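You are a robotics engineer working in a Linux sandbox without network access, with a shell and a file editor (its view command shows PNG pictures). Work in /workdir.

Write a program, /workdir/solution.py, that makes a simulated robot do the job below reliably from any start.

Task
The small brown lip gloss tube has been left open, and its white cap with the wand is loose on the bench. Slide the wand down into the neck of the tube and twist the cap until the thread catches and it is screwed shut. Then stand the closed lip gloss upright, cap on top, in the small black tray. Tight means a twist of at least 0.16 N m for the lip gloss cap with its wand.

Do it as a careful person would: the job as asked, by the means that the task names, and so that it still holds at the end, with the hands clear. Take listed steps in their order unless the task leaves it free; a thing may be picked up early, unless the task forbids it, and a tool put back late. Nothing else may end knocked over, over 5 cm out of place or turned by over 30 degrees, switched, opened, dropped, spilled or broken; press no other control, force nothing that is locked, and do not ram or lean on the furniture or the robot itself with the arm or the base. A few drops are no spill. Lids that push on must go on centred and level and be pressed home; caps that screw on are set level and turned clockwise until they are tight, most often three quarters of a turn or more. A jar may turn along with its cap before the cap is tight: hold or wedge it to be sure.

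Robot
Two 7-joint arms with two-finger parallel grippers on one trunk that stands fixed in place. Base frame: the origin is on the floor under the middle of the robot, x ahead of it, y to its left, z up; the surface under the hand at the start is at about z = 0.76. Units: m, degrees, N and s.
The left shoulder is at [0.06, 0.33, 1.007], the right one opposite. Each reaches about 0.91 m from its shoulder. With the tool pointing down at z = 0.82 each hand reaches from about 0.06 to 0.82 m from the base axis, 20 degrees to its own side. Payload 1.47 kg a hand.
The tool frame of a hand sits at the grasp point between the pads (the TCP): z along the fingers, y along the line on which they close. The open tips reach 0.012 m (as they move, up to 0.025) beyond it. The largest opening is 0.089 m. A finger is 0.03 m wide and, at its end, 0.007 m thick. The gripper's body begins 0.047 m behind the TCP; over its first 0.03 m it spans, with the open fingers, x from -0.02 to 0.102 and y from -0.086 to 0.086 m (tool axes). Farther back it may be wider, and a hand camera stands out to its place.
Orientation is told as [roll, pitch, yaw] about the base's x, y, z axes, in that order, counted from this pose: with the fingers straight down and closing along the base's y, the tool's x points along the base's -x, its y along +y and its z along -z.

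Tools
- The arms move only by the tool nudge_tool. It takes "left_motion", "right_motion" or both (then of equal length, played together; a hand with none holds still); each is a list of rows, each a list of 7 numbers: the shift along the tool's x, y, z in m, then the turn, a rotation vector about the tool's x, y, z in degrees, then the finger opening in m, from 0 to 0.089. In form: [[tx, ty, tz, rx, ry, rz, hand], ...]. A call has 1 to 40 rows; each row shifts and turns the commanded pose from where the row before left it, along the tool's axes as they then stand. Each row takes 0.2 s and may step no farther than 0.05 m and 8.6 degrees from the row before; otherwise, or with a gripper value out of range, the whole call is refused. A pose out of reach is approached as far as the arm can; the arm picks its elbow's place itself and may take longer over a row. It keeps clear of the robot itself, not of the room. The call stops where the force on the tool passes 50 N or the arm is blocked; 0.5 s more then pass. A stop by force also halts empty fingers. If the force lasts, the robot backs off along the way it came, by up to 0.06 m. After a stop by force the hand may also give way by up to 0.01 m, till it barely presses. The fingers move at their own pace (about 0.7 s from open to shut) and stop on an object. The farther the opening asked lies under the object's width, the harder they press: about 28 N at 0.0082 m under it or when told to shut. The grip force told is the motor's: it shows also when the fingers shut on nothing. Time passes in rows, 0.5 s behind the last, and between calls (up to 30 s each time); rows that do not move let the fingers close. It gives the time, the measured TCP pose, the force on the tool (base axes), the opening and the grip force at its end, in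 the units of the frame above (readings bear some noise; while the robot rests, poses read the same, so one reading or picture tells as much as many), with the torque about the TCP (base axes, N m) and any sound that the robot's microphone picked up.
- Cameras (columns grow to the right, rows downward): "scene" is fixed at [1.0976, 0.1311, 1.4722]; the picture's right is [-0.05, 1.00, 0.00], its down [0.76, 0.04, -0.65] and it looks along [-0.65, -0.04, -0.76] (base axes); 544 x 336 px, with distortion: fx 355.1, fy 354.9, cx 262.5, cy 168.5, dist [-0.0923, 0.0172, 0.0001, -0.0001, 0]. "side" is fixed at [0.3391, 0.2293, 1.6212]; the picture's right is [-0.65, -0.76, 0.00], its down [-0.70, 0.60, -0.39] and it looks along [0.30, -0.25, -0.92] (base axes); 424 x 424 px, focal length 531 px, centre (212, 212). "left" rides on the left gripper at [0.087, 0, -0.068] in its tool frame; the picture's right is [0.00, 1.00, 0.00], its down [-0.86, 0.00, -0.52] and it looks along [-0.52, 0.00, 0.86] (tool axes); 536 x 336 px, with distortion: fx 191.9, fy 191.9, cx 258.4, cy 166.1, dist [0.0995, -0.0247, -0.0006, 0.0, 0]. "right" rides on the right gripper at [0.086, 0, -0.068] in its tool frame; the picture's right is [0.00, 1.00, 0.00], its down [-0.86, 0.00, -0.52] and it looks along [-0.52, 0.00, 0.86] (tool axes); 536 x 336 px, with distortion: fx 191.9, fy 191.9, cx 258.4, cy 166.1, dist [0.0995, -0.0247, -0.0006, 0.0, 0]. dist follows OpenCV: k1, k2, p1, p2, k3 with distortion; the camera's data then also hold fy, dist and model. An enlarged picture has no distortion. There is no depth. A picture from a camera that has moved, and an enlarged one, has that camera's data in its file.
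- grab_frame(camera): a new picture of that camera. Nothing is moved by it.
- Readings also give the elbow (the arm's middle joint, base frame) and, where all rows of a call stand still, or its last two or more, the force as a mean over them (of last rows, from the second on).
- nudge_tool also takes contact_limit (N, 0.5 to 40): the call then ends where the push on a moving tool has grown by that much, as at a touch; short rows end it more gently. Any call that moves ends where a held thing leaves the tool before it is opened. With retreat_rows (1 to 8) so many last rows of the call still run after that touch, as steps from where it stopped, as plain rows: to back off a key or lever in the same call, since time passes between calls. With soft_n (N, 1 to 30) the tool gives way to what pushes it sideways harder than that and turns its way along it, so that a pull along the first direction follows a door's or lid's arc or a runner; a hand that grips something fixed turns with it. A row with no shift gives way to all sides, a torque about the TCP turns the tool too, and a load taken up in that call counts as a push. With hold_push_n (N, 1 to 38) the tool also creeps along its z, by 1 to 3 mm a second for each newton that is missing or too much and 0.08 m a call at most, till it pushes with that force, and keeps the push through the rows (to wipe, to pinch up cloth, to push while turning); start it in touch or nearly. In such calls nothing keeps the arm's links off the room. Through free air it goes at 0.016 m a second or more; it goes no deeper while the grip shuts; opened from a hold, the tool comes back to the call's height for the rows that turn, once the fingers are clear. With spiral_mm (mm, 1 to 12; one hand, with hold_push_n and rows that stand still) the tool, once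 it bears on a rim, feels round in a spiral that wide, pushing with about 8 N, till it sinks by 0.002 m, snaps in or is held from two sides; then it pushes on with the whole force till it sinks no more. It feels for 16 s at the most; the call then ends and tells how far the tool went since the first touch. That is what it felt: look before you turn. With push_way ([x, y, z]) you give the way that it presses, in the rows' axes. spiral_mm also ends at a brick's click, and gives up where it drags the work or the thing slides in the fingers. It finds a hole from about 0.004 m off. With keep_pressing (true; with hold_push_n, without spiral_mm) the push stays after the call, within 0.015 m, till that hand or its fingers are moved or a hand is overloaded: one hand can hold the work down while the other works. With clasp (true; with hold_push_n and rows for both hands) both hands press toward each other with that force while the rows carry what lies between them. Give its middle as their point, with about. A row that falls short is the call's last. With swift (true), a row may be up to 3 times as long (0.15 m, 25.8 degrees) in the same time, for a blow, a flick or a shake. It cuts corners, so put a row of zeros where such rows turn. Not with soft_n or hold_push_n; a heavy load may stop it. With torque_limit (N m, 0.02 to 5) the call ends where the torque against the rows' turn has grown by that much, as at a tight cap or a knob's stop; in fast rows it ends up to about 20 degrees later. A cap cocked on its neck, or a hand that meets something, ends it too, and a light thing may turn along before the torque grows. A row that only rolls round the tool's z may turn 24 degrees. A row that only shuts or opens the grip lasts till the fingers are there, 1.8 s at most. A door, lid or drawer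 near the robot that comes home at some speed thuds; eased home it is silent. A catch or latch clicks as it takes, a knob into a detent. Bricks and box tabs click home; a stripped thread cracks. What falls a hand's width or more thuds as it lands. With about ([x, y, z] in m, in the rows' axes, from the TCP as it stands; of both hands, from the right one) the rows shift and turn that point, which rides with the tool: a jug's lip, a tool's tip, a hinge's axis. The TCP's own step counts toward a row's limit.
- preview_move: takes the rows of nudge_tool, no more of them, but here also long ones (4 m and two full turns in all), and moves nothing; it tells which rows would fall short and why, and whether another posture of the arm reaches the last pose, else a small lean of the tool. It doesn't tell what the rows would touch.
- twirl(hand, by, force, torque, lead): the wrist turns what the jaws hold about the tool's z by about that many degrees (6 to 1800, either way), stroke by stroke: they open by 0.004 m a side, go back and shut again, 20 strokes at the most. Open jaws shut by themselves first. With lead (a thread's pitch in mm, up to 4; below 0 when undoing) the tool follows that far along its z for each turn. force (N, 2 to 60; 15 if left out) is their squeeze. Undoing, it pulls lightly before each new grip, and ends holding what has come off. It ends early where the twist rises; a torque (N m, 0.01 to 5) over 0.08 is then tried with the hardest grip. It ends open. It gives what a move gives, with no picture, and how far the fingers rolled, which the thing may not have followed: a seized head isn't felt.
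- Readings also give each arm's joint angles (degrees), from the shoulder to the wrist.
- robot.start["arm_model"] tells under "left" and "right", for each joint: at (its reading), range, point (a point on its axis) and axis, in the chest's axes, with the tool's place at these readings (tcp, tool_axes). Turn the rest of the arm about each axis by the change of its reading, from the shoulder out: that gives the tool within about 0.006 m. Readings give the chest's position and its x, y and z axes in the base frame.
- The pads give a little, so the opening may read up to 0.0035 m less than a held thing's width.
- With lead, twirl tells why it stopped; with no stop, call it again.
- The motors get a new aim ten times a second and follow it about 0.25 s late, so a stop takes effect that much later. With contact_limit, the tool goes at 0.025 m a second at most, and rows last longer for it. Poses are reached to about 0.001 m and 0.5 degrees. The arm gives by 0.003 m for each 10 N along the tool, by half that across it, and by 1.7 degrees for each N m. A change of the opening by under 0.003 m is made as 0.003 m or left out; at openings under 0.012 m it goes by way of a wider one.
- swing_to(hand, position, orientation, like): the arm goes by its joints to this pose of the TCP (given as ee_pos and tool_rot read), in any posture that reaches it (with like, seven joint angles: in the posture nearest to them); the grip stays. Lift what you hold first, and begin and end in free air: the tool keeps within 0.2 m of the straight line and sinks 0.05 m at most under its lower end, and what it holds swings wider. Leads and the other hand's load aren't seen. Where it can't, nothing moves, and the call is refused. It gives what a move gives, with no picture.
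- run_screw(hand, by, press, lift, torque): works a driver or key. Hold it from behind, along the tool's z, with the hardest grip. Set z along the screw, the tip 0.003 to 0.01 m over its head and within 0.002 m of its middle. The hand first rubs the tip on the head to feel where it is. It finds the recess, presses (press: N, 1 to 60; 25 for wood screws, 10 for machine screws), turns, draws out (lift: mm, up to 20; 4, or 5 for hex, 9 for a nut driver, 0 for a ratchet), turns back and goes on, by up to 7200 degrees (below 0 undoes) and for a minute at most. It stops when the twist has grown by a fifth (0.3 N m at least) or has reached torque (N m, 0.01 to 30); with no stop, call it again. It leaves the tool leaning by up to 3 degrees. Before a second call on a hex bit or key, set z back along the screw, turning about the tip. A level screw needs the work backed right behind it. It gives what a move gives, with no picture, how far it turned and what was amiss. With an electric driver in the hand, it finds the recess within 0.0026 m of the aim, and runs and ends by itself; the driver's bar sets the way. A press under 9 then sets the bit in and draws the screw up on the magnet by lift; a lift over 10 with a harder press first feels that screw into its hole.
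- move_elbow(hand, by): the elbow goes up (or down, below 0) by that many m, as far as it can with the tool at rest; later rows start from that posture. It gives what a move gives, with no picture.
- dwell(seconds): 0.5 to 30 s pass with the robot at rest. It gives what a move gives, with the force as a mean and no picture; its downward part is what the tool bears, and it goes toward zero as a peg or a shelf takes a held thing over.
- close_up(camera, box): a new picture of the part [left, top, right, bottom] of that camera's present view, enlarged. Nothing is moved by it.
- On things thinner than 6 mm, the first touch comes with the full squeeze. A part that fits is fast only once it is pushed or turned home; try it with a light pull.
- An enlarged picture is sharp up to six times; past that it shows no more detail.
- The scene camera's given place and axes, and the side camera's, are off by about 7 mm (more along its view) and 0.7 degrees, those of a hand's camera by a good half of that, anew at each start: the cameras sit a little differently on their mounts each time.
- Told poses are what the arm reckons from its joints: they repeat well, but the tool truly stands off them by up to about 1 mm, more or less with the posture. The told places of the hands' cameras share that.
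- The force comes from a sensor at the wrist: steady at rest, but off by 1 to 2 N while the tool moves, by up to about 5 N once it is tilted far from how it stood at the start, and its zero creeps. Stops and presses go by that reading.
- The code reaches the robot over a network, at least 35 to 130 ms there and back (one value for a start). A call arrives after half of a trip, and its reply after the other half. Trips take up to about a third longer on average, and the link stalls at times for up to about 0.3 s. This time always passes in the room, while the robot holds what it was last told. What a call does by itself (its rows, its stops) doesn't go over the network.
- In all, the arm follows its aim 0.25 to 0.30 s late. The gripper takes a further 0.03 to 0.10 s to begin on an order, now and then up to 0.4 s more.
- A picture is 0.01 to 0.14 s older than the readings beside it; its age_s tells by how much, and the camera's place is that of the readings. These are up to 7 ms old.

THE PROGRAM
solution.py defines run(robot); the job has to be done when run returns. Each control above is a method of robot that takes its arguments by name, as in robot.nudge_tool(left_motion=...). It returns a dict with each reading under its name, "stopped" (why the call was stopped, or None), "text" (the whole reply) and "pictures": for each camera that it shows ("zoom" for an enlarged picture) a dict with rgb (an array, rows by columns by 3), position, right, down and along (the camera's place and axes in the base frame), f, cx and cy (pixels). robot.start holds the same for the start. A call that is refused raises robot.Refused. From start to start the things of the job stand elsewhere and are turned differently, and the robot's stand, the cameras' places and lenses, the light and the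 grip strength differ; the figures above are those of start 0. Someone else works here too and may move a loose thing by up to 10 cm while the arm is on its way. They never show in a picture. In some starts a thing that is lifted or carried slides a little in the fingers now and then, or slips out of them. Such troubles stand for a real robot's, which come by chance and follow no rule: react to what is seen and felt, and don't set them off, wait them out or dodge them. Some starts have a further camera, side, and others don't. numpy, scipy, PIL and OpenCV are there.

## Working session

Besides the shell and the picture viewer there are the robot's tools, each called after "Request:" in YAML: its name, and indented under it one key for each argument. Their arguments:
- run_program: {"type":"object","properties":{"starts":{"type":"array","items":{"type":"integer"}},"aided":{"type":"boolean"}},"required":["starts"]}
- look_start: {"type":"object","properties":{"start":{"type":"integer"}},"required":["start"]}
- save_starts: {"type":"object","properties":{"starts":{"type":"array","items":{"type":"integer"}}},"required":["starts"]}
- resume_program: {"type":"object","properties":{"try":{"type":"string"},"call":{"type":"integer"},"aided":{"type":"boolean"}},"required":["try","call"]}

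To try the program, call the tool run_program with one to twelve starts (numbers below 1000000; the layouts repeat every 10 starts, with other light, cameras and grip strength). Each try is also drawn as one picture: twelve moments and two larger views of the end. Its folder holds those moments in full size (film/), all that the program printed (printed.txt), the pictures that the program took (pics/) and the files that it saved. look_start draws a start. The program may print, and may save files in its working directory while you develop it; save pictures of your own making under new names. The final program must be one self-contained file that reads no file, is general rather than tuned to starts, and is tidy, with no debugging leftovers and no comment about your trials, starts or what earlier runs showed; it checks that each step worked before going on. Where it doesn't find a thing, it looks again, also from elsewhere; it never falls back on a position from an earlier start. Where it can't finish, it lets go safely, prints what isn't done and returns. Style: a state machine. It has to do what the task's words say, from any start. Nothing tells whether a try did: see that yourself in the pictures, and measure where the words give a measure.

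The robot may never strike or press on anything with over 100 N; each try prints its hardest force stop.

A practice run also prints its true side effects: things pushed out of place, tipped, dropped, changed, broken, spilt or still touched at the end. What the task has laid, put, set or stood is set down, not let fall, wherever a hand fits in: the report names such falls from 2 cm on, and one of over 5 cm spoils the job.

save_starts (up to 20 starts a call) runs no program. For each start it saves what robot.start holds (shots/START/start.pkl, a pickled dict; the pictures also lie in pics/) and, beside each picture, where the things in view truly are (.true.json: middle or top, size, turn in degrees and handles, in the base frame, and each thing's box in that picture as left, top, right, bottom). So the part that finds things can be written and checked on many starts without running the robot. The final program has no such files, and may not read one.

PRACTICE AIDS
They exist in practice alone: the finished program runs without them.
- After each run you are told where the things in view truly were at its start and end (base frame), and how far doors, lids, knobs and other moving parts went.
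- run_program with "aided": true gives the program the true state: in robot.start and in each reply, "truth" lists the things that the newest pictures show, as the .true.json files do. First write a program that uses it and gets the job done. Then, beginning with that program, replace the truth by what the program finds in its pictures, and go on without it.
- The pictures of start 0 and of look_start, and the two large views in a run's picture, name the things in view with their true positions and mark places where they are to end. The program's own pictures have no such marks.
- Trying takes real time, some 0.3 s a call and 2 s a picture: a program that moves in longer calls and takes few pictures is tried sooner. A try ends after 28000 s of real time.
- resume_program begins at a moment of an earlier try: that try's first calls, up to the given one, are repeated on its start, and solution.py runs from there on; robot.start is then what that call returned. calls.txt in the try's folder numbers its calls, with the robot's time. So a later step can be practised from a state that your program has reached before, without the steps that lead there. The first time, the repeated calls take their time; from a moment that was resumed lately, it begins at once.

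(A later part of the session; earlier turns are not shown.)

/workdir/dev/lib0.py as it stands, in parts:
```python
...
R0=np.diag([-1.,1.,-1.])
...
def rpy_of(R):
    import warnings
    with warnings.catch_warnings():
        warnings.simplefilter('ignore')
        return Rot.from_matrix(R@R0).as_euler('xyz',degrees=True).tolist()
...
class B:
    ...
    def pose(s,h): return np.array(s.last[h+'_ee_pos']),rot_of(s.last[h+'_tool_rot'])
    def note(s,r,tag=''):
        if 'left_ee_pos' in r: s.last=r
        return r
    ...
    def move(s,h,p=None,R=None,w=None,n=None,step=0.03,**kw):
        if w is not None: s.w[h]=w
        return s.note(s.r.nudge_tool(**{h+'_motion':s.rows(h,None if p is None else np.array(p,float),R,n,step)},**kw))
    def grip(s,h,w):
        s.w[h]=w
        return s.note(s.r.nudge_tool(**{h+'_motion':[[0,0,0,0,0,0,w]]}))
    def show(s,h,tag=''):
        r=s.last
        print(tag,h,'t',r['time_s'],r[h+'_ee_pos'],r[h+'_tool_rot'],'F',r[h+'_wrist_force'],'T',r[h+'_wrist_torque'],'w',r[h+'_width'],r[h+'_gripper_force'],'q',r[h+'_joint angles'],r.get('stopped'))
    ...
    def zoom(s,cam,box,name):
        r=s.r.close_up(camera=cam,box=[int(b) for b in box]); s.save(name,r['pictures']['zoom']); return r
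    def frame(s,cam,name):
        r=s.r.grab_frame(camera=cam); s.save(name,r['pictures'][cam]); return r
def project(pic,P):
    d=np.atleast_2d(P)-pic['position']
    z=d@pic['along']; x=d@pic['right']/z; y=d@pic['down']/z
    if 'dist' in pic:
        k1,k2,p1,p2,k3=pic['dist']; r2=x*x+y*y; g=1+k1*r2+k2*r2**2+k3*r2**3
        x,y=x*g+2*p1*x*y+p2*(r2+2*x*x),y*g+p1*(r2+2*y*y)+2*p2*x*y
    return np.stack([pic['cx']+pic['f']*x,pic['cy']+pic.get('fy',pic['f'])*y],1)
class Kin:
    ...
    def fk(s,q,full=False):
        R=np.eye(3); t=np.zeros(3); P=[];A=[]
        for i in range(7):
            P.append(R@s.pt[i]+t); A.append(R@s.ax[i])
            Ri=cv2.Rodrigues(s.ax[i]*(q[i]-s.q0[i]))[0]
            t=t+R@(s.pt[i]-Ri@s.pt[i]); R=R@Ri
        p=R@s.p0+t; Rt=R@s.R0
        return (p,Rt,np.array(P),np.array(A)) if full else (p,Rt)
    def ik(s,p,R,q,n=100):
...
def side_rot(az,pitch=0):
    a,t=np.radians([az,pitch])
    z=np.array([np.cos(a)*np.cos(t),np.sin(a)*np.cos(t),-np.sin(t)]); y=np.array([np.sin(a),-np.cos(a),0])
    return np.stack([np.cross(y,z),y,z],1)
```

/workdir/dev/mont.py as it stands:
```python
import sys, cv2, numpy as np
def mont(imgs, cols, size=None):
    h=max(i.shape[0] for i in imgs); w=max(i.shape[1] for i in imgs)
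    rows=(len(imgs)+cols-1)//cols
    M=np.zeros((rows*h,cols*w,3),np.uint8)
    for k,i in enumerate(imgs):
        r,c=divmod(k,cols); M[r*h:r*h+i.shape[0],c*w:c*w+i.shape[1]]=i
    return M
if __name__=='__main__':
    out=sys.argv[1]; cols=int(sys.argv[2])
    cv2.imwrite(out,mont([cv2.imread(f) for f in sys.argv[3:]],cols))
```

```bash
cd /workdir; python3 - <<'E'
import pickle,sys,numpy as np
sys.path.insert(0,'dev')
from lib0 import *
np.set_printoptions(precision=3,suppress=True,linewidth=160)
s=pickle.load(open('shots/0/start.pkl','rb'))
K={h:Kin(s,h) for h in('left','right')}
k=K['right']
for A in([0.55,0,0.97],[0.6,0,0.97],[0.55,0,1.03],[0.5,0,1.05],[0.45,0,1.05],[0.45,0,0.97]):
 q,e=k.ik(np.array(A)+[0,0,0.06],R0,np.radians([28,0,0,90,0,70,-148])); print(A,'top',np.round(np.degrees(q)),round(e,4))
 for az in (45,60,75,90):
  R=side_rot(az)
  p=np.array(A)-0.018*R[:,2]
  q,e=k.ik(p,R,np.radians([10,45,0,120,-30,-70,0]))
  P=k.fk(q,True)[2]
  print('   ',az,np.round(np.degrees(q)),round(e,4),P[3],P[5])
E
```

```text
[0.55, 0, 0.97] top [  31.   23.    3.   76.   -1.   81. -145.] 0.0
    45 [ 18.  34.   8. 138. -21. -81.  -1.] 0.0 [ 0.255 -0.261  1.22 ] [ 0.362 -0.186  0.894]
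    60 [ 10.  38.   5. 128. -48. -78.   8.] 0.0 [ 0.276 -0.288  1.207] [ 0.427 -0.235  0.895]
    75 [  5.  44.   4. 111. -70. -78.  22.] 0.0 [ 0.301 -0.305  1.18 ] [ 0.508 -0.263  0.899]
    90 [  4.  55.   4.  88. -87. -83.  37.] 0.0 [ 0.329 -0.308  1.133] [ 0.596 -0.265  0.91 ]
[0.6, 0, 0.97] top [  30.   35.    2.   58.   -1.   87. -148.] 0.0
    45 [ 15.  38.   7. 128. -26. -75.   2.] 0.0 [ 0.272 -0.267  1.206] [ 0.415 -0.19   0.894]
    60 [  8.  43.   5. 116. -51. -74.  14.] 0.0 [ 0.294 -0.294  1.187] [ 0.484 -0.239  0.896]
    75 [  3.  51.   5.  96. -74. -75.  30.] 0.0 [ 0.321 -0.31   1.149] [ 0.568 -0.266  0.904]
    90 [  4.  66.   5.  64. -90. -83.  50.] 0.0 [ 0.348 -0.308  1.08 ] [ 0.658 -0.265  0.921]
[0.55, 0, 1.03] top [  32.   26.    3.   62.   -1.   92. -145.] 0.0
    45 [ 17.  23.   8. 140. -22. -73.   4.] 0.0 [ 0.211 -0.276  1.258] [ 0.366 -0.191  0.954]
    60 [  9.  28.   5. 130. -50. -73.  16.] 0.0 [ 0.239 -0.297  1.242] [ 0.435 -0.24   0.957]
    75 [  4.  36.   5. 112. -72. -76.  29.] 0.0 [ 0.274 -0.311  1.213] [ 0.517 -0.265  0.964]
    90 [  3.  48.   5.  88. -88. -83.  44.] 0.0 [ 0.311 -0.312  1.165] [ 0.603 -0.265  0.975]
[0.5, 0, 1.05] top [  33.   16.    5.   73.   -1.   91. -142.] 0.0
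    45 [ 20.  14.   9. 150. -17. -73.   3.] 0.0 [ 0.169 -0.282  1.28 ] [ 0.315 -0.19   0.974]
    60 [ 11.  18.   5. 141. -47. -74.  14.] 0.0 [ 0.198 -0.299  1.269] [ 0.383 -0.238  0.976]
    75 [  5.  27.   4. 125. -69. -77.  26.] 0.0 [ 0.236 -0.309  1.246] [ 0.463 -0.264  0.982]
    90 [  4.  37.   5. 105. -86. -83.  38.] 0.0 [ 0.277 -0.311  1.21 ] [ 0.547 -0.265  0.99 ]
[0.45, 0, 1.05] top [  34.    7.    6.   84.   -1.   88. -139.] 0.0
    45 [ 23.   8.  12. 158. -11. -77.   1.] 0.0 [ 0.142 -0.283  1.289] [ 0.263 -0.188  0.974]
    60 [ 14.  12.   6. 151. -42. -77.  10.] 0.0 [ 0.17  -0.298  1.282] [ 0.329 -0.236  0.975]
    75 [  7.  20.   4. 137. -66. -79.  20.] 0.0 [ 0.207 -0.307  1.264] [ 0.407 -0.263  0.979]
    90 [  5.  29.   4. 119. -84. -84.  31.] 0.0 [ 0.248 -0.309  1.237] [ 0.489 -0.265  0.985]
[0.45, 0, 0.97] top [  34.    6.    6.   99.   -1.   75. -139.] 0.0
    45 [ 24.  29.  12. 154. -11. -92.  -6.] 0.0 [ 0.227 -0.245  1.239] [ 0.257 -0.181  0.895]
    60 [ 15.  30.   6. 149. -40. -87.  -2.] 0.0 [ 0.243 -0.274  1.235] [ 0.316 -0.228  0.894]
    75 [  9.  34.   3. 137. -64. -84.   8.] 0.0 [ 0.264 -0.294  1.22 ] [ 0.391 -0.258  0.895]
    90 [  7.  41.   3. 119. -83. -86.  19.] 0.0 [ 0.289 -0.301  1.194] [ 0.475 -0.265  0.898]
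```

```bash
cd /workdir; cat > dev/e2.py <<'E'
def truth(b,cam,name):
    r=b.r.grab_frame(camera=cam)
    for t in r['truth']['things'] if isinstance(r['truth'],dict) else r['truth']:
        if t['name']==name: return t
TUBE='lip gloss'; CAP='lip gloss cap with its wand'
def pick(b,h,name,off):
    t=truth(b,'scene',name); print(t)
    for i in range(3):
        a=np.radians(t['yaw']-90); up=np.array([np.cos(a),np.sin(a),0])
        R=np.stack([up,np.cross([0,0,-1],up),[0,0,-1]],1)
        p=np.array(t['centre'])+off*up
        b.move(h,[p[0],p[1],0.82],R,w=0.04)
        t2=truth(b,h,name); print(t2)
        if np.linalg.norm(np.array(t2['centre'])-t['centre'])<0.002: break
        t=t2
    b.move(h,[p[0],p[1],0.792],R); b.show(h)
    b.move(h,[p[0],p[1],0.78],R,contact_limit=3,step=0.002); b.show(h,'touch')
    z=b.pose(h)[0][2]
    b.move(h,[p[0],p[1],z+0.003],R); b.show(h)
    b.grip(h,0); b.show(h,'shut')
    b.frame(h,h+'_grip')
    b.move(h,[p[0],p[1],0.95],R); b.show(h,'up')
    print(truth(b,h,name))
def run(robot):
    b=B(robot)
    K={h:Kin(robot.start,h) for h in('left','right')}
    pick(b,'right',CAP,0.027)
    b.move('right',[0.5,-0.2,1.05],R0)
    pick(b,'left',TUBE,-0.008)
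    A=np.array([0.55,0,0.98])
    for h,sg,dz in(('left',-1,0),('right',1,0.11)):
        R=side_rot(55*sg); p=A+[0,0,dz]-(0.02+(0.06 if h=='right' else 0))*R[:,2]
        q,e=K[h].ik(p,R,np.radians([12,32,5,132,-40,-75,10]))
        b.note(robot.swing_to(hand=h,position=p.tolist(),orientation=rpy_of(R),like=np.degrees(q).tolist())); b.show(h,'swing')
    b.frame('left','l_a'); b.frame('right','r_a')
    b.move('right',A+[0,0,0.11]-0.02*R[:,2],R); b.show('right')
    for h in('left','right'):
        r=b.frame(h,h+'_b'); print(r['truth'])
        c=project(r['pictures'][h],A+[0,0,0.045])[0]
        b.zoom(h,[c[0]-72,c[1]-45,c[0]+72,c[1]+45],h+'_z')
    r=b.frame('scene','scene')
    r=b.frame('side','side')
    c=project(r['pictures']['side'],A)[0]
    b.zoom('side',[c[0]-120,c[1]-120,c[0]+120,c[1]+120],'side_z')
E
cat dev/lib0.py dev/e2.py > solution.py
```

```text
(no output)
```

Request:
run_program:
  starts: [0]
  aided: true

```text
start 0: the program crashed; ended at 27 s after 23 calls; force stops 0; side effects: lip gloss is still touched; lip gloss/cap is still touched; picture: runs/003_start0/film.png
truly, at the start (base frame, m): lip gloss middle [0.59, 0.12, 0.767], turned -90.0 degrees; black make-up tray top [0.779, 0.133, 0.763], turned -101.0 degrees; lip gloss cap with its wand middle [0.609, 0.0, 0.767], turned -90.0 degrees
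truly, at the end (base frame, m): lip gloss middle [0.55, 0.0, 0.989], turned 34.0 degrees; black make-up tray top [0.779, 0.133, 0.763], turned -101.0 degrees; lip gloss cap with its wand middle [0.526, -0.2, 1.03], turned -90.0 degrees; make-up tray middle [0.779, 0.133, 0.772], turned -101.0 degrees; eye pencil middle [0.919, -0.018, 0.835], turned -89.0 degrees; slim lipstick cap middle [0.936, 0.057, 0.828], turned 170.0 degrees; lip crayon middle [0.944, -0.017, 0.827], turned -91.0 degrees; lipstick cap middle [0.937, 0.081, 0.816], turned 172.0 degrees; slim lipstick middle [0.936, 0.057, 0.8], turned 170.0 degrees; lipstick cap middle [0.938, 0.106, 0.806], turned 174.0 degrees; blusher brush middle [0.964, -0.021, 0.833], turned -89.0 degrees
None
{'name': 'lip gloss cap with its wand', 'centre': [0.608, 0.001, 0.93], 'size': [0.014, 0.014, 0.074], 'yaw': -90.0, 'tilt': 90, 'foot_top_z': [0.923, 0.938]}
{'name': 'lip gloss', 'centre': [0.59, 0.12, 0.767], 'size': [0.014, 0.014, 0.061], 'yaw': -90.0, 'tilt': 90, 'foot_top_z': [0.76, 0.774]}
{'name': 'lip gloss', 'centre': [0.59, 0.12, 0.767], 'size': [0.014, 0.014, 0.061], 'yaw': -90.0, 'tilt': 90, 'foot_top_z': [0.76, 0.774]}
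 left t 16.3 [0.5974, 0.1196, 0.7921] [0.0, 0.1, -0.1] F [-0.4, -0.4, 0.0] T [0.05, -0.05, 0.0] w 0.0397 0.0 q [49.5, 38.0, -32.8, 100.6, 26.2, 49.2, -175.3] None
touch left t 18.3 [0.5981, 0.1203, 0.784] [0.0, 0.1, -0.1] F [-0.6, -0.4, 0.6] T [0.05, -0.04, -0.01] w 0.0397 0.1 q [41.8, 36.4, -23.5, 101.2, 19.1, 46.4, -171.0] stopped in row 7 (left hand): the force on the tool changed by as much as was asked; the commanded pose now lies on the row's line, as far along as the tool got
 left t 19.1 [0.5981, 0.1204, 0.7874] [0.0, 0.0, 0.0] F [-0.1, 0.1, -0.1] T [-0.02, -0.01, 0.0] w 0.0397 0.0 q [41.9, 36.1, -23.6, 101.2, 18.9, 46.7, -170.9] None
shut left t 20.3 [0.598, 0.1204, 0.7873] [0.1, -0.5, 0.0] F [-0.2, -0.2, 0.1] T [0.03, -0.04, 0.0] w 0.0136 27.9 q [42.1, 35.8, -23.7, 101.8, 18.8, 45.9, -170.8] None
up left t 22.2 [0.5984, 0.1198, 0.9502] [-0.2, 0.3, -0.1] F [-0.4, 0.0, -0.2] T [-0.01, -0.06, 0.0] w 0.0136 28.0 q [43.3, 23.8, -27.1, 91.1, 11.7, 68.0, -166.3] None
{'name': 'lip gloss', 'centre': [0.59, 0.12, 0.93], 'size': [0.014, 0.014, 0.061], 'yaw': -90.0, 'tilt': 89, 'foot_top_z': [0.923, 0.938]}
swing left t 27.0 [0.5387, 0.0168, 0.9802] [-50.3, 89.9, 74.7] F [-0.6, 0.6, -2.2] T [-0.25, -0.19, -0.01] w 0.0136 27.6 q [-50.9, 100.5, 90.4, 145.2, 5.3, -39.6, -104.2] None
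Traceback (most recent call last):
  File "solution.py", line 116, in run
    b.note(robot.swing_to(hand=h,position=p.tolist(),orientation=rpy_of(R),like=np.degrees(q).tolist())); b.show(h,'swing')
           ~~~~~~~~~~~~~~^^^^^^^^^^^^^^^^^^^^^^^^^^^^^^^^^^^^^^^^^^^^^^^^^^^^^^^^^^^^^^^^^^^^^^^^^^^^^^
Refused: it found no way there; nothing moved
```

```bash
cd /workdir; cat >> dev/lib0.py <<'E'
def go(b,K,h,p,R,seed,**kw):
    q0=np.radians(b.last[h+'_joint angles']); q1,e=K[h].ik(np.array(p,float),R,np.radians(seed))
    p0,Ra=b.pose(h)
    for n in range(2,120):
        Rs=[Ra]+[K[h].fk(q0+(q1-q0)*i/n)[1] for i in range(1,n)]+[R]
        rv=[np.degrees(Rot.from_matrix(Rs[i].T@Rs[i+1]).as_rotvec()) for i in range(n)]
        if max(map(np.linalg.norm,rv))<8 and np.linalg.norm(p-p0)/n<0.04: break
    rows=[[float(x) for x in [*(Rs[i].T@(p-p0)/n),*rv[i],b.w[h]]] for i in range(n)]
    for i in range(0,n,40):
        r=b.note(b.r.nudge_tool(**{h+'_motion':rows[i:i+40]},**kw))
    print('go',n,e,np.round(np.degrees(q1)))
    return r
SIDE=[12,32,5,132,-40,-75,10]; TOP=[31,23,3,76,-1,81,-145]
E
python3 - <<'E'
s=open('dev/e2.py').read()
a=s.index("        q,e=K[h].ik"); z=s.index("    b.frame('left','l_a')")
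s=s[:a]+"        go(b,K,h,p,R,SIDE); b.show(h,'go')\n"+s[z:]
open('dev/e2.py','w').write(s)
E
cat dev/lib0.py dev/e2.py > solution.py
```

```text
(no output)
```

Request:
run_program:
  starts: [0]
  aided: true

```text
start 0: the program ran to its end; ended at 39 s after 33 calls; force stops 0; side effects: lip gloss is still touched; lip gloss/cap is still touched; picture: runs/004_start0/film.png
truly, at the start (base frame, m): lip gloss middle [0.59, 0.12, 0.767], turned -90.0 degrees; black make-up tray top [0.779, 0.133, 0.763], turned -101.0 degrees; lip gloss cap with its wand middle [0.609, 0.0, 0.767], turned -90.0 degrees
truly, at the end (base frame, m): lip gloss middle [0.55, 0.0, 0.988], turned 36.0 degrees; black make-up tray top [0.779, 0.133, 0.763], turned -101.0 degrees; lip gloss cap with its wand middle [0.55, -0.001, 1.063], turned 146.0 degrees; make-up tray middle [0.779, 0.133, 0.772], turned -101.0 degrees; eye pencil middle [0.919, -0.018, 0.835], turned -89.0 degrees; slim lipstick cap middle [0.936, 0.057, 0.828], turned 170.0 degrees; lip crayon middle [0.944, -0.017, 0.827], turned -91.0 degrees; lipstick cap middle [0.937, 0.081, 0.816], turned 172.0 degrees; slim lipstick middle [0.936, 0.057, 0.8], turned 170.0 degrees; lipstick cap middle [0.938, 0.106, 0.806], turned 174.0 degrees; blusher brush middle [0.964, -0.021, 0.833], turned -89.0 degrees
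08, 0.008, 0.155], 'yaw': -89.0, 'tilt': 24, 'foot_top_z': [0.763, 0.908]}, {'name': 'slim lipstick cap', 'centre': [0.936, 0.057, 0.828], 'size': [0.017, 0.017, 0.03], 'yaw': 170.0, 'tilt': 0, 'foot_top_z': [0.813, 0.843]}, {'name': 'lip crayon', 'centre': [0.944, -0.017, 0.827], 'size': [0.013, 0.013, 0.135], 'yaw': -91.0, 'tilt': 24, 'foot_top_z': [0.763, 0.892]}, {'name': 'lipstick cap', 'centre': [0.937, 0.081, 0.816], 'size': [0.02, 0.02, 0.03], 'yaw': 172.0, 'tilt': 0, 'foot_top_z': [0.801, 0.831]}, {'name': 'slim lipstick', 'centre': [0.936, 0.057, 0.8], 'size': [0.016, 0.016, 0.074], 'yaw': 170.0, 'tilt': 0, 'foot_top_z': [0.763, 0.837]}, {'name': 'lipstick cap', 'centre': [0.938, 0.106, 0.806], 'size': [0.02, 0.02, 0.03], 'yaw': 174.0, 'tilt': 0, 'foot_top_z': [0.791, 0.821]}, {'name': 'blusher brush', 'centre': [0.964, -0.021, 0.833], 'size': [0.017, 0.017, 0.15], 'yaw': -89.0, 'tilt': 23, 'foot_top_z': [0.761, 0.906]}]
[{'name': 'lip gloss', 'centre': [0.55, 0.0, 0.988], 'size': [0.014, 0.014, 0.061], 'yaw': 36.0, 'tilt': 0, 'foot_top_z': [0.958, 1.019]}, {'name': 'black make-up tray', 'top': [0.779, 0.133, 0.763], 'size': [0.08, 0.08], 'yaw': -101.0}, {'name': 'lip gloss cap with its wand', 'centre': [0.55, -0.001, 1.063], 'size': [0.014, 0.014, 0.074], 'yaw': 146.0, 'tilt': 0, 'foot_top_z': [1.026, 1.1]}, {'name': 'make-up tray', 'centre': [0.779, 0.133, 0.772], 'size': [0.092, 0.092, 0.024], 'yaw': -101.0, 'tilt': 0, 'foot_top_z': [0.76, 0.784]}, {'name': 'eye pencil', 'centre': [0.919, -0.018, 0.835], 'size': [0.008, 0.008, 0.155], 'yaw': -89.0, 'tilt': 24, 'foot_top_z': [0.763, 0.908]}, {'name': 'slim lipstick cap', 'centre': [0.936, 0.057, 0.828], 'size': [0.017, 0.017, 0.03], 'yaw': 170.0, 'tilt': 0, 'foot_top_z': [0.813, 0.843]}, {'name': 'lip crayon',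 'centre': [0.944, -0.017, 0.827], 'size': [0.013, 0.013, 0.135], 'yaw': -91.0, 'tilt': 24, 'foot_top_z': [0.763, 0.892]}, {'name': 'lipstick cap', 'centre': [0.937, 0.081, 0.816], 'size': [0.02, 0.02, 0.03], 'yaw': 172.0, 'tilt': 0, 'foot_top_z': [0.801, 0.831]}, {'name': 'slim lipstick', 'centre': [0.936, 0.057, 0.8], 'size': [0.016, 0.016, 0.074], 'yaw': 170.0, 'tilt': 0, 'foot_top_z': [0.763, 0.837]}, {'name': 'lipstick cap', 'centre': [0.938, 0.106, 0.806], 'size': [0.02, 0.02, 0.03], 'yaw': 174.0, 'tilt': 0, 'foot_top_z': [0.791, 0.821]}, {'name': 'blusher brush', 'centre': [0.964, -0.021, 0.833], 'size': [0.017, 0.017, 0.15], 'yaw': -89.0, 'tilt': 23, 'foot_top_z': [0.761, 0.906]}]
```

```bash
cd /workdir/runs/004_start0; grep -v "^\[\?{" printed.txt | cut -c1-230; python3 ../../dev/mont.py ../../dev/m.png 3 right_grip.png left_grip.png r_a.png left_b.png right_b.png scene.png left_z.png right_z.png side_z.png
```

```text
 right t 4.3 [0.582, 0.0009, 0.7916] [0.0, 0.0, 0.0] F [0.1, 0.2, 0.0] T [-0.03, 0.0, 0.01] w 0.0403 0.1 q [28.3, 40.2, 5.1, 89.6, -4.2, 50.4, -145.1] None
touch right t 6.1 [0.582, -0.0, 0.784] [0.0, 0.0, 0.0] F [-0.6, 0.8, 0.4] T [-0.1, -0.08, 0.0] w 0.0403 0.0 q [29.6, 40.8, 3.3, 89.8, -2.9, 49.4, -146.0] stopped in row 6 (right hand): the force on the tool changed by as much as w
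 right t 7.7 [0.5822, -0.0002, 0.786] [0.0, 0.0, 0.0] F [-0.2, 0.5, 0.2] T [-0.07, -0.04, 0.0] w 0.0403 0.1 q [29.6, 40.5, 3.4, 89.9, -2.9, 49.6, -146.0] None
shut right t 8.9 [0.5822, -0.0002, 0.786] [0.0, 0.0, 0.0] F [0.0, 0.6, 0.4] T [-0.08, -0.02, 0.0] w 0.0136 28.2 q [29.6, 40.5, 3.4, 89.9, -2.9, 49.6, -146.0] None
up right t 10.9 [0.5821, 0.0003, 0.9493] [0.0, 0.0, 0.0] F [-0.2, 0.5, 0.1] T [-0.06, -0.04, 0.01] w 0.0136 28.1 q [28.2, 30.3, 5.7, 78.7, -3.0, 71.1, -145.9] None
 left t 17.4 [0.5982, 0.1189, 0.7926] [-0.1, 0.0, 0.0] F [-0.4, -0.3, -0.4] T [0.04, -0.06, 0.01] w 0.0397 0.0 q [49.6, 38.1, -33.0, 100.5, 26.4, 49.2, -175.4] None
touch left t 19.3 [0.5985, 0.1206, 0.784] [0.0, 0.0, 0.0] F [-0.4, -0.2, 0.6] T [0.05, -0.04, 0.0] w 0.0397 0.0 q [40.8, 36.2, -22.5, 101.3, 18.2, 46.1, -170.5] stopped in row 7 (left hand): the force on the tool changed by as muc
 left t 20.1 [0.5974, 0.1196, 0.7872] [-0.1, -0.1, 0.0] F [-0.3, -0.2, 0.3] T [0.03, -0.04, 0.0] w 0.0397 0.1 q [41.1, 35.7, -22.6, 101.5, 18.1, 46.3, -170.3] None
shut left t 21.4 [0.5974, 0.1196, 0.7871] [-0.1, -0.1, 0.0] F [-0.5, -0.1, 0.1] T [0.02, -0.08, 0.0] w 0.0136 28.1 q [41.0, 35.7, -22.6, 101.5, 18.1, 46.3, -170.3] None
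up left t 23.2 [0.5985, 0.1199, 0.9494] [0.3, 0.2, 0.0] F [0.2, 0.1, -0.4] T [-0.02, 0.04, 0.0] w 0.0136 28.4 q [42.7, 23.8, -26.1, 91.0, 10.8, 68.0, -165.6] None
go 31 1.6621439146049856e-06 [ 13.  34.   5. 133. -39. -78.   6.]
go left t 30.7 [0.5372, 0.0165, 0.9805] [126.9, 89.7, -108.3] F [-0.1, 0.9, -1.9] T [-0.21, -0.16, -0.1] w 0.0136 27.7 q [-58.6, 100.2, 86.9, 126.1, -175.2, 12.8, 75.0] None
go 30 3.981468378389816e-08 [  7.  10.   2. 143. -50. -71.  21.]
go right t 37.4 [0.5035, -0.0651, 1.0903] [79.3, 89.8, -45.6] F [0.0, 0.8, 0.3] T [-0.05, 0.02, -0.08] w 0.0136 27.7 q [49.2, 13.3, -43.2, 141.5, -49.1, -77.5, 27.2] None
 right t 38.7 [0.539, -0.0165, 1.0899] [-169.3, 90.0, 65.4] F [-0.2, 0.8, 0.1] T [-0.02, 0.0, -0.11] w 0.0136 28.0 q [49.6, 20.3, -38.2, 131.9, -42.3, -74.2, 30.4] None
```

View /workdir/dev/m.png

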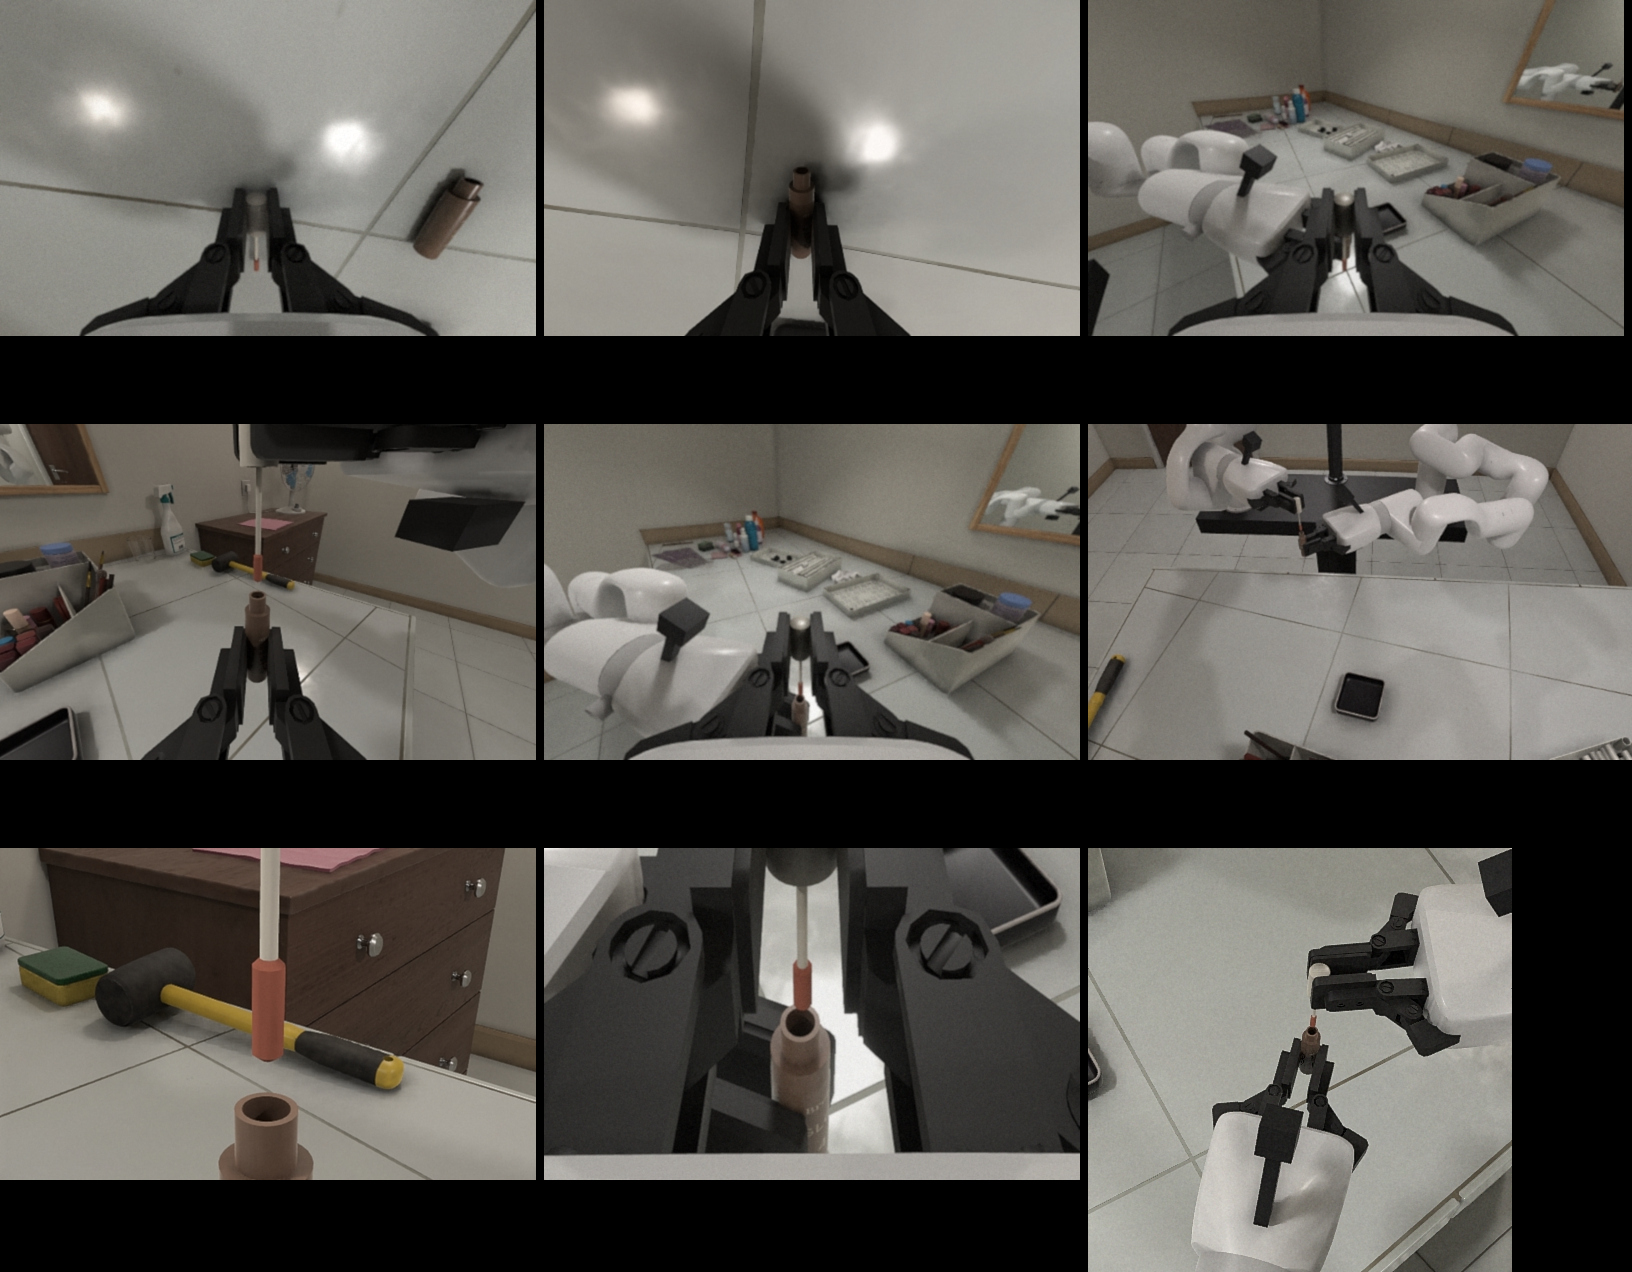

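```bash
cd /workdir; cat > dev/e3.py <<'E'
TUBE='lip gloss'; CAP='lip gloss cap with its wand'
def tr(b,cam='left'):
    r=b.r.grab_frame(camera=cam)
    for t in r['truth']:
        if t['name'] in(TUBE,CAP): print('    ',t['name'][-4:],t['centre'],t['yaw'],t['tilt'],t['foot_top_z'])
    return r
def look(b,name,P):
    r=tr(b)
    c=project(r['pictures']['left'],P)[0]
    b.zoom('left',[c[0]-100,c[1]-62,c[0]+100,c[1]+62],name)
def run(robot):
    b=B(robot); st=pickle.load(open('/workdir/shots/0/start.pkl','rb')) if 'arm_model' not in robot.start else robot.start
    K={h:Kin(st,h) for h in('left','right')}
    if 'left_ee_pos' not in robot.start: pass
    b.w={'left':0,'right':0}
    b.note(robot.dwell(seconds=0.5))
    h='right'; p,R=b.pose(h); A=np.array([0.55,0,0.98])
    for dz in (0.015,0.03,0.07):
        b.move(h,p-[0,0,dz],R,step=0.003,contact_limit=2); b.show(h,'ins'); b.show('left'); look(b,'ins%d'%(dz*1000),A+[0,0,0.045])
    b.grip(h,0.035); b.show(h,'open'); look(b,'rel',A+[0,0,0.045])
    p,R=b.pose(h)
    b.move(h,p-0.05*R[:,2]+[0,0,0.02],R)
    Rt=Rot.from_euler('z',60,degrees=True).as_matrix()@R0
    go(b,K,h,A+[0,0,0.14],Rt,TOP); b.show(h,'top')
    b.frame('scene','scene');b.frame('right','right')
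E
cat dev/lib0.py dev/e3.py > solution.py; tail -3 runs/004_start0/calls.txt
```

```text
31 39.0 s grab_frame
32 39.1 s grab_frame
33 39.2 s close_up
```

Request:
resume_program:
  try: "004_start0"
  call: 33
  aided: true

```text
start 0: the program ran to its end; ended at 76 s after 19 calls; force stops 0; side effects: lip gloss is still touched; picture: runs/005_start0/film.png
truly, at the start (base frame, m): lip gloss middle [0.59, 0.12, 0.767], turned -90.0 degrees; black make-up tray top [0.779, 0.133, 0.763], turned -101.0 degrees; lip gloss cap with its wand middle [0.609, 0.0, 0.767], turned -90.0 degrees
truly, at the end (base frame, m): lip gloss middle [0.55, 0.0, 0.988], turned 36.0 degrees; black make-up tray top [0.779, 0.133, 0.763], turned -101.0 degrees; lip gloss cap with its wand middle [0.55, -0.001, 1.009], turned 146.0 degrees; make-up tray middle [0.779, 0.133, 0.772], turned -101.0 degrees; eye pencil middle [0.919, -0.018, 0.835], turned -89.0 degrees; slim lipstick cap middle [0.936, 0.057, 0.828], turned 170.0 degrees; lip crayon middle [0.944, -0.017, 0.827], turned -91.0 degrees; lipstick cap middle [0.937, 0.081, 0.816], turned 172.0 degrees; slim lipstick middle [0.936, 0.057, 0.8], turned 170.0 degrees; lipstick cap middle [0.938, 0.106, 0.806], turned 174.0 degrees; blusher brush middle [0.964, -0.021, 0.833], turned -89.0 degrees
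ins right t 41.9 [0.5388, -0.0163, 1.0747] [-166.9, 90.0, 67.7] F [-0.3, 1.0, 0.3] T [-0.04, 0.02, -0.12] w 0.0136 27.9 q [50.7, 23.3, -39.4, 132.1, -40.7, -76.9, 30.1] None
 left t 41.9 [0.5379, 0.0163, 0.9807] [121.6, 89.9, -113.5] F [-0.6, 0.6, -1.8] T [-0.21, -0.16, -0.02] w 0.0136 27.9 q [-58.5, 100.0, 86.9, 126.0, -175.1, 12.8, 75.0] None
     loss [0.55, 0.0, 0.988] 36.0 0 [0.958, 1.019]
     wand [0.55, -0.001, 1.048] 146.0 0 [1.011, 1.085]
ins right t 43.6 [0.5388, -0.0167, 1.0603] [-158.1, 90.0, 76.6] F [-0.2, 1.1, 0.6] T [-0.07, 0.04, -0.12] w 0.0136 28.3 q [49.9, 25.7, -38.4, 132.2, -39.3, -79.1, 29.2] None
 left t 43.6 [0.5379, 0.0164, 0.9807] [121.2, 89.9, -114.0] F [-0.6, 0.9, -1.8] T [-0.21, -0.16, -0.05] w 0.0136 28.0 q [-58.5, 100.0, 86.9, 126.0, -175.1, 12.8, 75.0] None
     loss [0.55, 0.0, 0.988] 36.0 0 [0.958, 1.019]
     wand [0.55, -0.001, 1.034] 146.0 0 [0.997, 1.071]
ins right t 46.5 [0.539, -0.0169, 1.0358] [-165.8, 89.9, 68.9] F [-0.4, 0.9, 1.2] T [-0.04, 0.01, -0.11] w 0.0136 27.4 q [48.4, 30.0, -36.4, 132.0, -37.1, -82.5, 27.6] stopped in row 11 (right hand): the force on the tool changed by as much as was asked; the commanded pose now lies on the row's line, as far along as the tool got
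 left t 46.5 [0.5379, 0.0163, 0.9804] [120.7, 89.9, -114.5] F [-0.7, 1.0, -2.4] T [-0.17, -0.13, -0.02] w 0.0136 28.4 q [-58.5, 100.1, 86.9, 126.0, -175.2, 12.8, 75.0] stopped in row 11 (right hand): the force on the tool changed by as much as was asked; the commanded pose now lies on the row's line, as far along as the tool got
     loss [0.55, 0.0, 0.988] 36.0 0 [0.957, 1.018]
     wand [0.55, -0.001, 1.009] 146.0 0 [0.972, 1.046]
open right t 47.7 [0.5392, -0.0168, 1.0351] [-155.2, 90.0, 79.5] F [-0.4, 0.8, 0.2] T [-0.03, 0.0, -0.11] w 0.0344 0.1 q [48.4, 30.1, -36.3, 132.0, -37.1, -82.5, 27.6] None
     loss [0.55, 0.0, 0.988] 36.0 0 [0.957, 1.018]
     wand [0.55, -0.001, 1.009] 146.0 3 [0.971, 1.046]
go 119 0.03875469289632612 [   4.   62.  113.   47.  -83.  125. -173.]
top right t 76.0 [0.5314, -0.0246, 1.1223] [-5.7, -22.7, 44.2] F [-0.5, 0.3, -0.1] T [-0.04, -0.07, -0.04] w 0.0344 0.1 q [45.8, 51.0, -74.9, 26.5, -116.4, -95.4, -25.1] None
```

```bash
cd /workdir; cat > dev/e4.py <<'E'
def q(b,h,tag): print(tag,h,b.last['time_s'],b.last[h+'_ee_pos'],np.round(b.last[h+'_joint angles']).astype(int).tolist(),np.round(b.last[h+'_elbow'],2),b.last['stopped'])
def roll(b,h,deg):
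    n=int(np.ceil(abs(deg)/22))
    b.note(b.r.nudge_tool(**{h+'_motion':[[0,0,0,0,0,deg/n,b.w[h]]]*n}))
def roll_to(b,h,R):
    Ra=b.pose(h)[1]; M=Ra.T@R; d=np.degrees(np.arctan2(M[1,0],M[0,0]))
    sg=1 if h=='right' else -1
    j=b.last[h+'_joint angles'][6]
    j2=(j+sg*d+180)%360-180
    roll(b,h,sg*(j2-j))
def run(robot):
    b=B(robot)
    b.move('right',[0.5,-0.25,1.0],R0)
    for h,sg in(('left',-1),('right',1)):
        b.move(h,[0.598,0.12 if h=='left' else 0,0.82],R0); q(b,h,'pick')
        b.move(h,[0.52,-sg*0.15,0.95],R0); q(b,h,'up')
        az=sg*22
        roll_to(b,h,side_rot(az,90)); q(b,h,'roll')
        for pitch in(60,30,0):
            b.move(h,[0.55,-sg*0.13,0.98],side_rot(az,pitch)); q(b,h,'p%d'%pitch)
        b.move(h,[0.5,-sg*0.07,0.98],side_rot(sg*50,0)); q(b,h,'az')
        b.move(h,[0.55,-sg*0.13,0.98],side_rot(az,0)); q(b,h,'back')
        for pitch in(30,60,90):
            b.move(h,[0.55,-sg*0.13,1.0],side_rot(az,pitch)); q(b,h,'p%d'%pitch)
        b.move(h,[0.55,0,1.06],side_rot(az,90)); q(b,h,'top')
        b.move(h,[0.5,-sg*0.25,1.0],side_rot(az,90)); q(b,h,'park')
        try:
            r=b.note(robot.move_elbow(hand=h,by=0.1)); q(b,h,'elb'); print(r['text'][:200])
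        except robot.Refused as e: print(e)
    r=robot.preview_move(left_motion=[[0.5,0,0,0,0,0,0.05]]); print(r)
E
cat dev/lib0.py dev/e4.py > solution.py
```

```text
(no output)
```

Request:
run_program:
  starts: [11]

```text
start 11: the program ran to its end; ended at 58 s after 30 calls; force stops 0; side effects: none; picture: runs/006_start11/film.png
truly, at the start (base frame, m): lip gloss middle [0.54, 0.07, 0.767], turned -90.0 degrees; black make-up tray top [0.681, 0.108, 0.763], turned 149.0 degrees; lip gloss cap with its wand middle [0.559, -0.05, 0.767], turned -90.0 degrees; make-up tray middle [0.681, 0.108, 0.772], turned 149.0 degrees
truly, at the end (base frame, m): lip gloss middle [0.54, 0.07, 0.767], turned -90.0 degrees; black make-up tray top [0.681, 0.108, 0.763], turned 149.0 degrees; lip gloss cap with its wand middle [0.559, -0.05, 0.767], turned -90.0 degrees; make-up tray middle [0.681, 0.108, 0.772], turned 149.0 degrees; eye pencil middle [0.869, -0.068, 0.835], turned -89.0 degrees
0, 97, 32, 78, -22] [0.12 0.17 1.25] None
top left 24.8 [0.5494, -0.0005, 1.0591] [75, 40, -69, 68, 37, 94, -8] [0.16 0.15 1.22] None
park left 28.1 [0.501, 0.2501, 1.0001] [107, 24, -107, 116, 24, 72, -31] [0.08 0.22 1.28] None
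elb left 29.3 [0.5013, 0.2496, 1.0002] [120, 13, -115, 117, 13, 70, -22] [0.08 0.27 1.3 ] None
time_s: 29.3
left_ee_pos: [0.5013, 0.2496, 1.0002]
left_tool_rot: [0.3, -0.2, 157.6]
left_wrist_force: [0.4, 0.6, 0.1]
left_wrist_torque: [-0.06, 0.05, -0.01]
left_width: 0.0887
left_gripper_force: 0.
pick right 32.2 [0.5984, 0.0003, 0.82] [60, 48, -40, 82, 33, 62, -167] [ 0.21 -0.13  1.17] None
up right 34.6 [0.5192, -0.1502, 0.9489] [76, 10, -58, 113, 10, 62, -166] [ 0.12 -0.26  1.29] None
roll right 36.9 [0.5195, -0.1498, 0.9488] [95, 32, -86, 112, 35, 70, -26] [ 0.1  -0.17  1.25] None
p60 right 38.5 [0.5498, -0.1304, 0.9799] [121, 29, -103, 130, 52, 35, -36] [ 0.04 -0.19  1.27] None
p30 right 40.4 [0.5501, -0.1299, 0.9805] [127, 29, -102, 137, 135, 18, -111] [ 0.02 -0.19  1.27] None
p0 right 42.0 [0.5502, -0.1297, 0.9804] [121, 59, -93, 149, 175, 49, -118] [-0.02 -0.09  1.16] None
az right 43.7 [0.4999, -0.0703, 0.9793] [116, 56, -92, 157, 166, 87, -120] [ 0.   -0.09  1.17] None
back right 45.4 [0.5417, -0.1192, 0.98] [128, 17, -104, 152, 175, 59, -161] [ 0.06 -0.24  1.29] None
p30 right 47.2 [0.5502, -0.1301, 1.0005] [143, 14, -117, 131, 146, 6, -133] [ 0.05 -0.26  1.3 ] None
p60 right 49.7 [0.55, -0.1299, 1.0002] [122, 32, -106, 128, 53, 40, -36] [ 0.03 -0.18  1.26] None
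p90 right 51.4 [0.5503, -0.1299, 0.9997] [85, 33, -80, 97, 33, 79, -22] [ 0.13 -0.17  1.25] None
top right 53.2 [0.5492, -0.0004, 1.0598] [75, 41, -70, 68, 38, 95, -8] [ 0.16 -0.15  1.22] None
park right 55.7 [0.501, -0.2495, 0.9998] [107, 25, -107, 116, 25, 73, -32] [ 0.08 -0.21  1.28] None
elb right 57.5 [0.5008, -0.2496, 0.9995] [160, 6, -151, 118, 3, 68, -14] [ 0.08 -0.31  1.3 ] None
time_s: 57.5
left_ee_pos: [0.5016, 0.2493, 1.0002]
left_tool_rot: [0.2, 0.0, 157.7]
left_wrist_force: [0.3, 0.2, -0.1]
left_wrist_torque: [-0.03, 0.04, -0.01]
left_width: 0.0887
left_gripper_force: 0.
{'stopped': None, 'text': 'left hand would fall short: row 1 (row 1: joint 1 at its end (1 is at the shoulder); short by 0.275 m and 0.0 degrees; no clear posture reaches the last pose from here)', 'left hand would fall short': 'row 1 (row 1: joint 1 at its end (1 is at the shoulder); short by 0.275 m and 0.0 degrees; no clear posture reaches the last pose from here)', 'pictures': {}}
```

```bash
cd /workdir; head -12 runs/006_start11/printed.txt
```

```text
pick left 4.3 [0.5977, 0.1199, 0.8197] [151, -56, -112, 97, -56, 68, -126] [0.3  0.41 1.16] None
up left 6.2 [0.5207, 0.151, 0.95] [127, -41, -89, 110, -43, 75, -128] [0.22 0.45 1.23] None
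roll left 8.5 [0.5208, 0.1511, 0.9498] [140, -13, -114, 113, -13, 62, 9] [0.16 0.35 1.29] None
p60 left 10.2 [0.5499, 0.1301, 0.9801] [138, 13, -117, 133, 26, 25, -19] [0.06 0.27 1.3 ] None
p30 left 12.6 [0.5496, 0.1296, 0.981] [125, 38, -101, 139, 130, 24, -99] [0.   0.16 1.24] None
p0 left 14.3 [0.5502, 0.1306, 0.9796] [120, 62, -93, 149, 175, 50, -116] [-0.02  0.08  1.15] None
az left 16.0 [0.4991, 0.0692, 0.98] [116, 57, -92, 157, 166, 88, -119] [-0.    0.09  1.17] None
back left 17.5 [0.5418, 0.1189, 0.9796] [127, 18, -103, 152, 175, 60, -160] [0.05 0.24 1.29] None
p30 left 19.1 [0.5498, 0.1302, 1.0007] [143, 15, -116, 132, 143, 7, -130] [0.04 0.26 1.3 ] None
p60 left 21.4 [0.5501, 0.1306, 0.9997] [122, 30, -106, 128, 50, 39, -35] [0.03 0.19 1.27] None
p90 left 23.1 [0.55, 0.1304, 1.0002] [85, 32, -80, 97, 32, 78, -22] [0.12 0.17 1.25] None
top left 24.8 [0.5494, -0.0005, 1.0591] [75, 40, -69, 68, 37, 94, -8] [0.16 0.15 1.22] None
```

```bash
cd /workdir; python3 - <<'E'
s=open('dev/e4.py').read()
s=s[:s.index('def run(')]+'''
def sw(b,K,h,p,R,seed,tag):
    qq,e=K[h].ik(np.array(p),R,np.radians(seed))
    try: b.note(b.r.swing_to(hand=h,position=list(map(float,p)),orientation=rpy_of(R),like=np.degrees(qq).tolist()))
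    except b.r.Refused as x: print('refused',x)
    print('   want',np.round(np.degrees(qq)).astype(int).tolist(),round(e,4)); q(b,h,tag)
def run(robot):
    b=B(robot); K={h:Kin(robot.start,h) for h in('left','right')}
    b.move('right',[0.5,-0.25,1.0],R0)
    for h,sg in(('left',-1),('right',1)):
        b.move(h,[0.598,0.12 if h=='left' else 0,0.82],R0); q(b,h,'pick')
        b.move(h,[0.52,-sg*0.15,0.95],R0); q(b,h,'up')
        az=sg*22
        sw(b,K,h,[0.52,-sg*0.15,0.95],side_rot(az,90),[22,10,0,110,0,70,0],'std')
        sw(b,K,h,[0.52,-sg*0.07,0.98],side_rot(sg*50,0),SIDE,'side')
        b.move(h,[0.537,-sg*0.015,0.98],side_rot(sg*50,0)); q(b,h,'in')
        b.move(h,[0.537,-sg*0.015,1.09],side_rot(sg*50,0)); q(b,h,'hi')
        b.move(h,[0.537,-sg*0.015,1.03],side_rot(sg*50,0)); q(b,h,'lo')
        b.move(h,[0.50,-sg*0.06,1.06],side_rot(sg*50,0)); q(b,h,'out')
        sw(b,K,h,[0.53,-sg*0.06,1.1],side_rot(az,90),[30,20,0,76,0,81,0],'top')
        b.move(h,[0.55,0,1.04],side_rot(az,90)); q(b,h,'top')
        b.move(h,[0.5,-sg*0.25,1.0],side_rot(az,90)); q(b,h,'park')
'''
open('dev/e5.py','w').write(s)
E
cat dev/lib0.py dev/e5.py > solution.py
```

```text
(no output)
```

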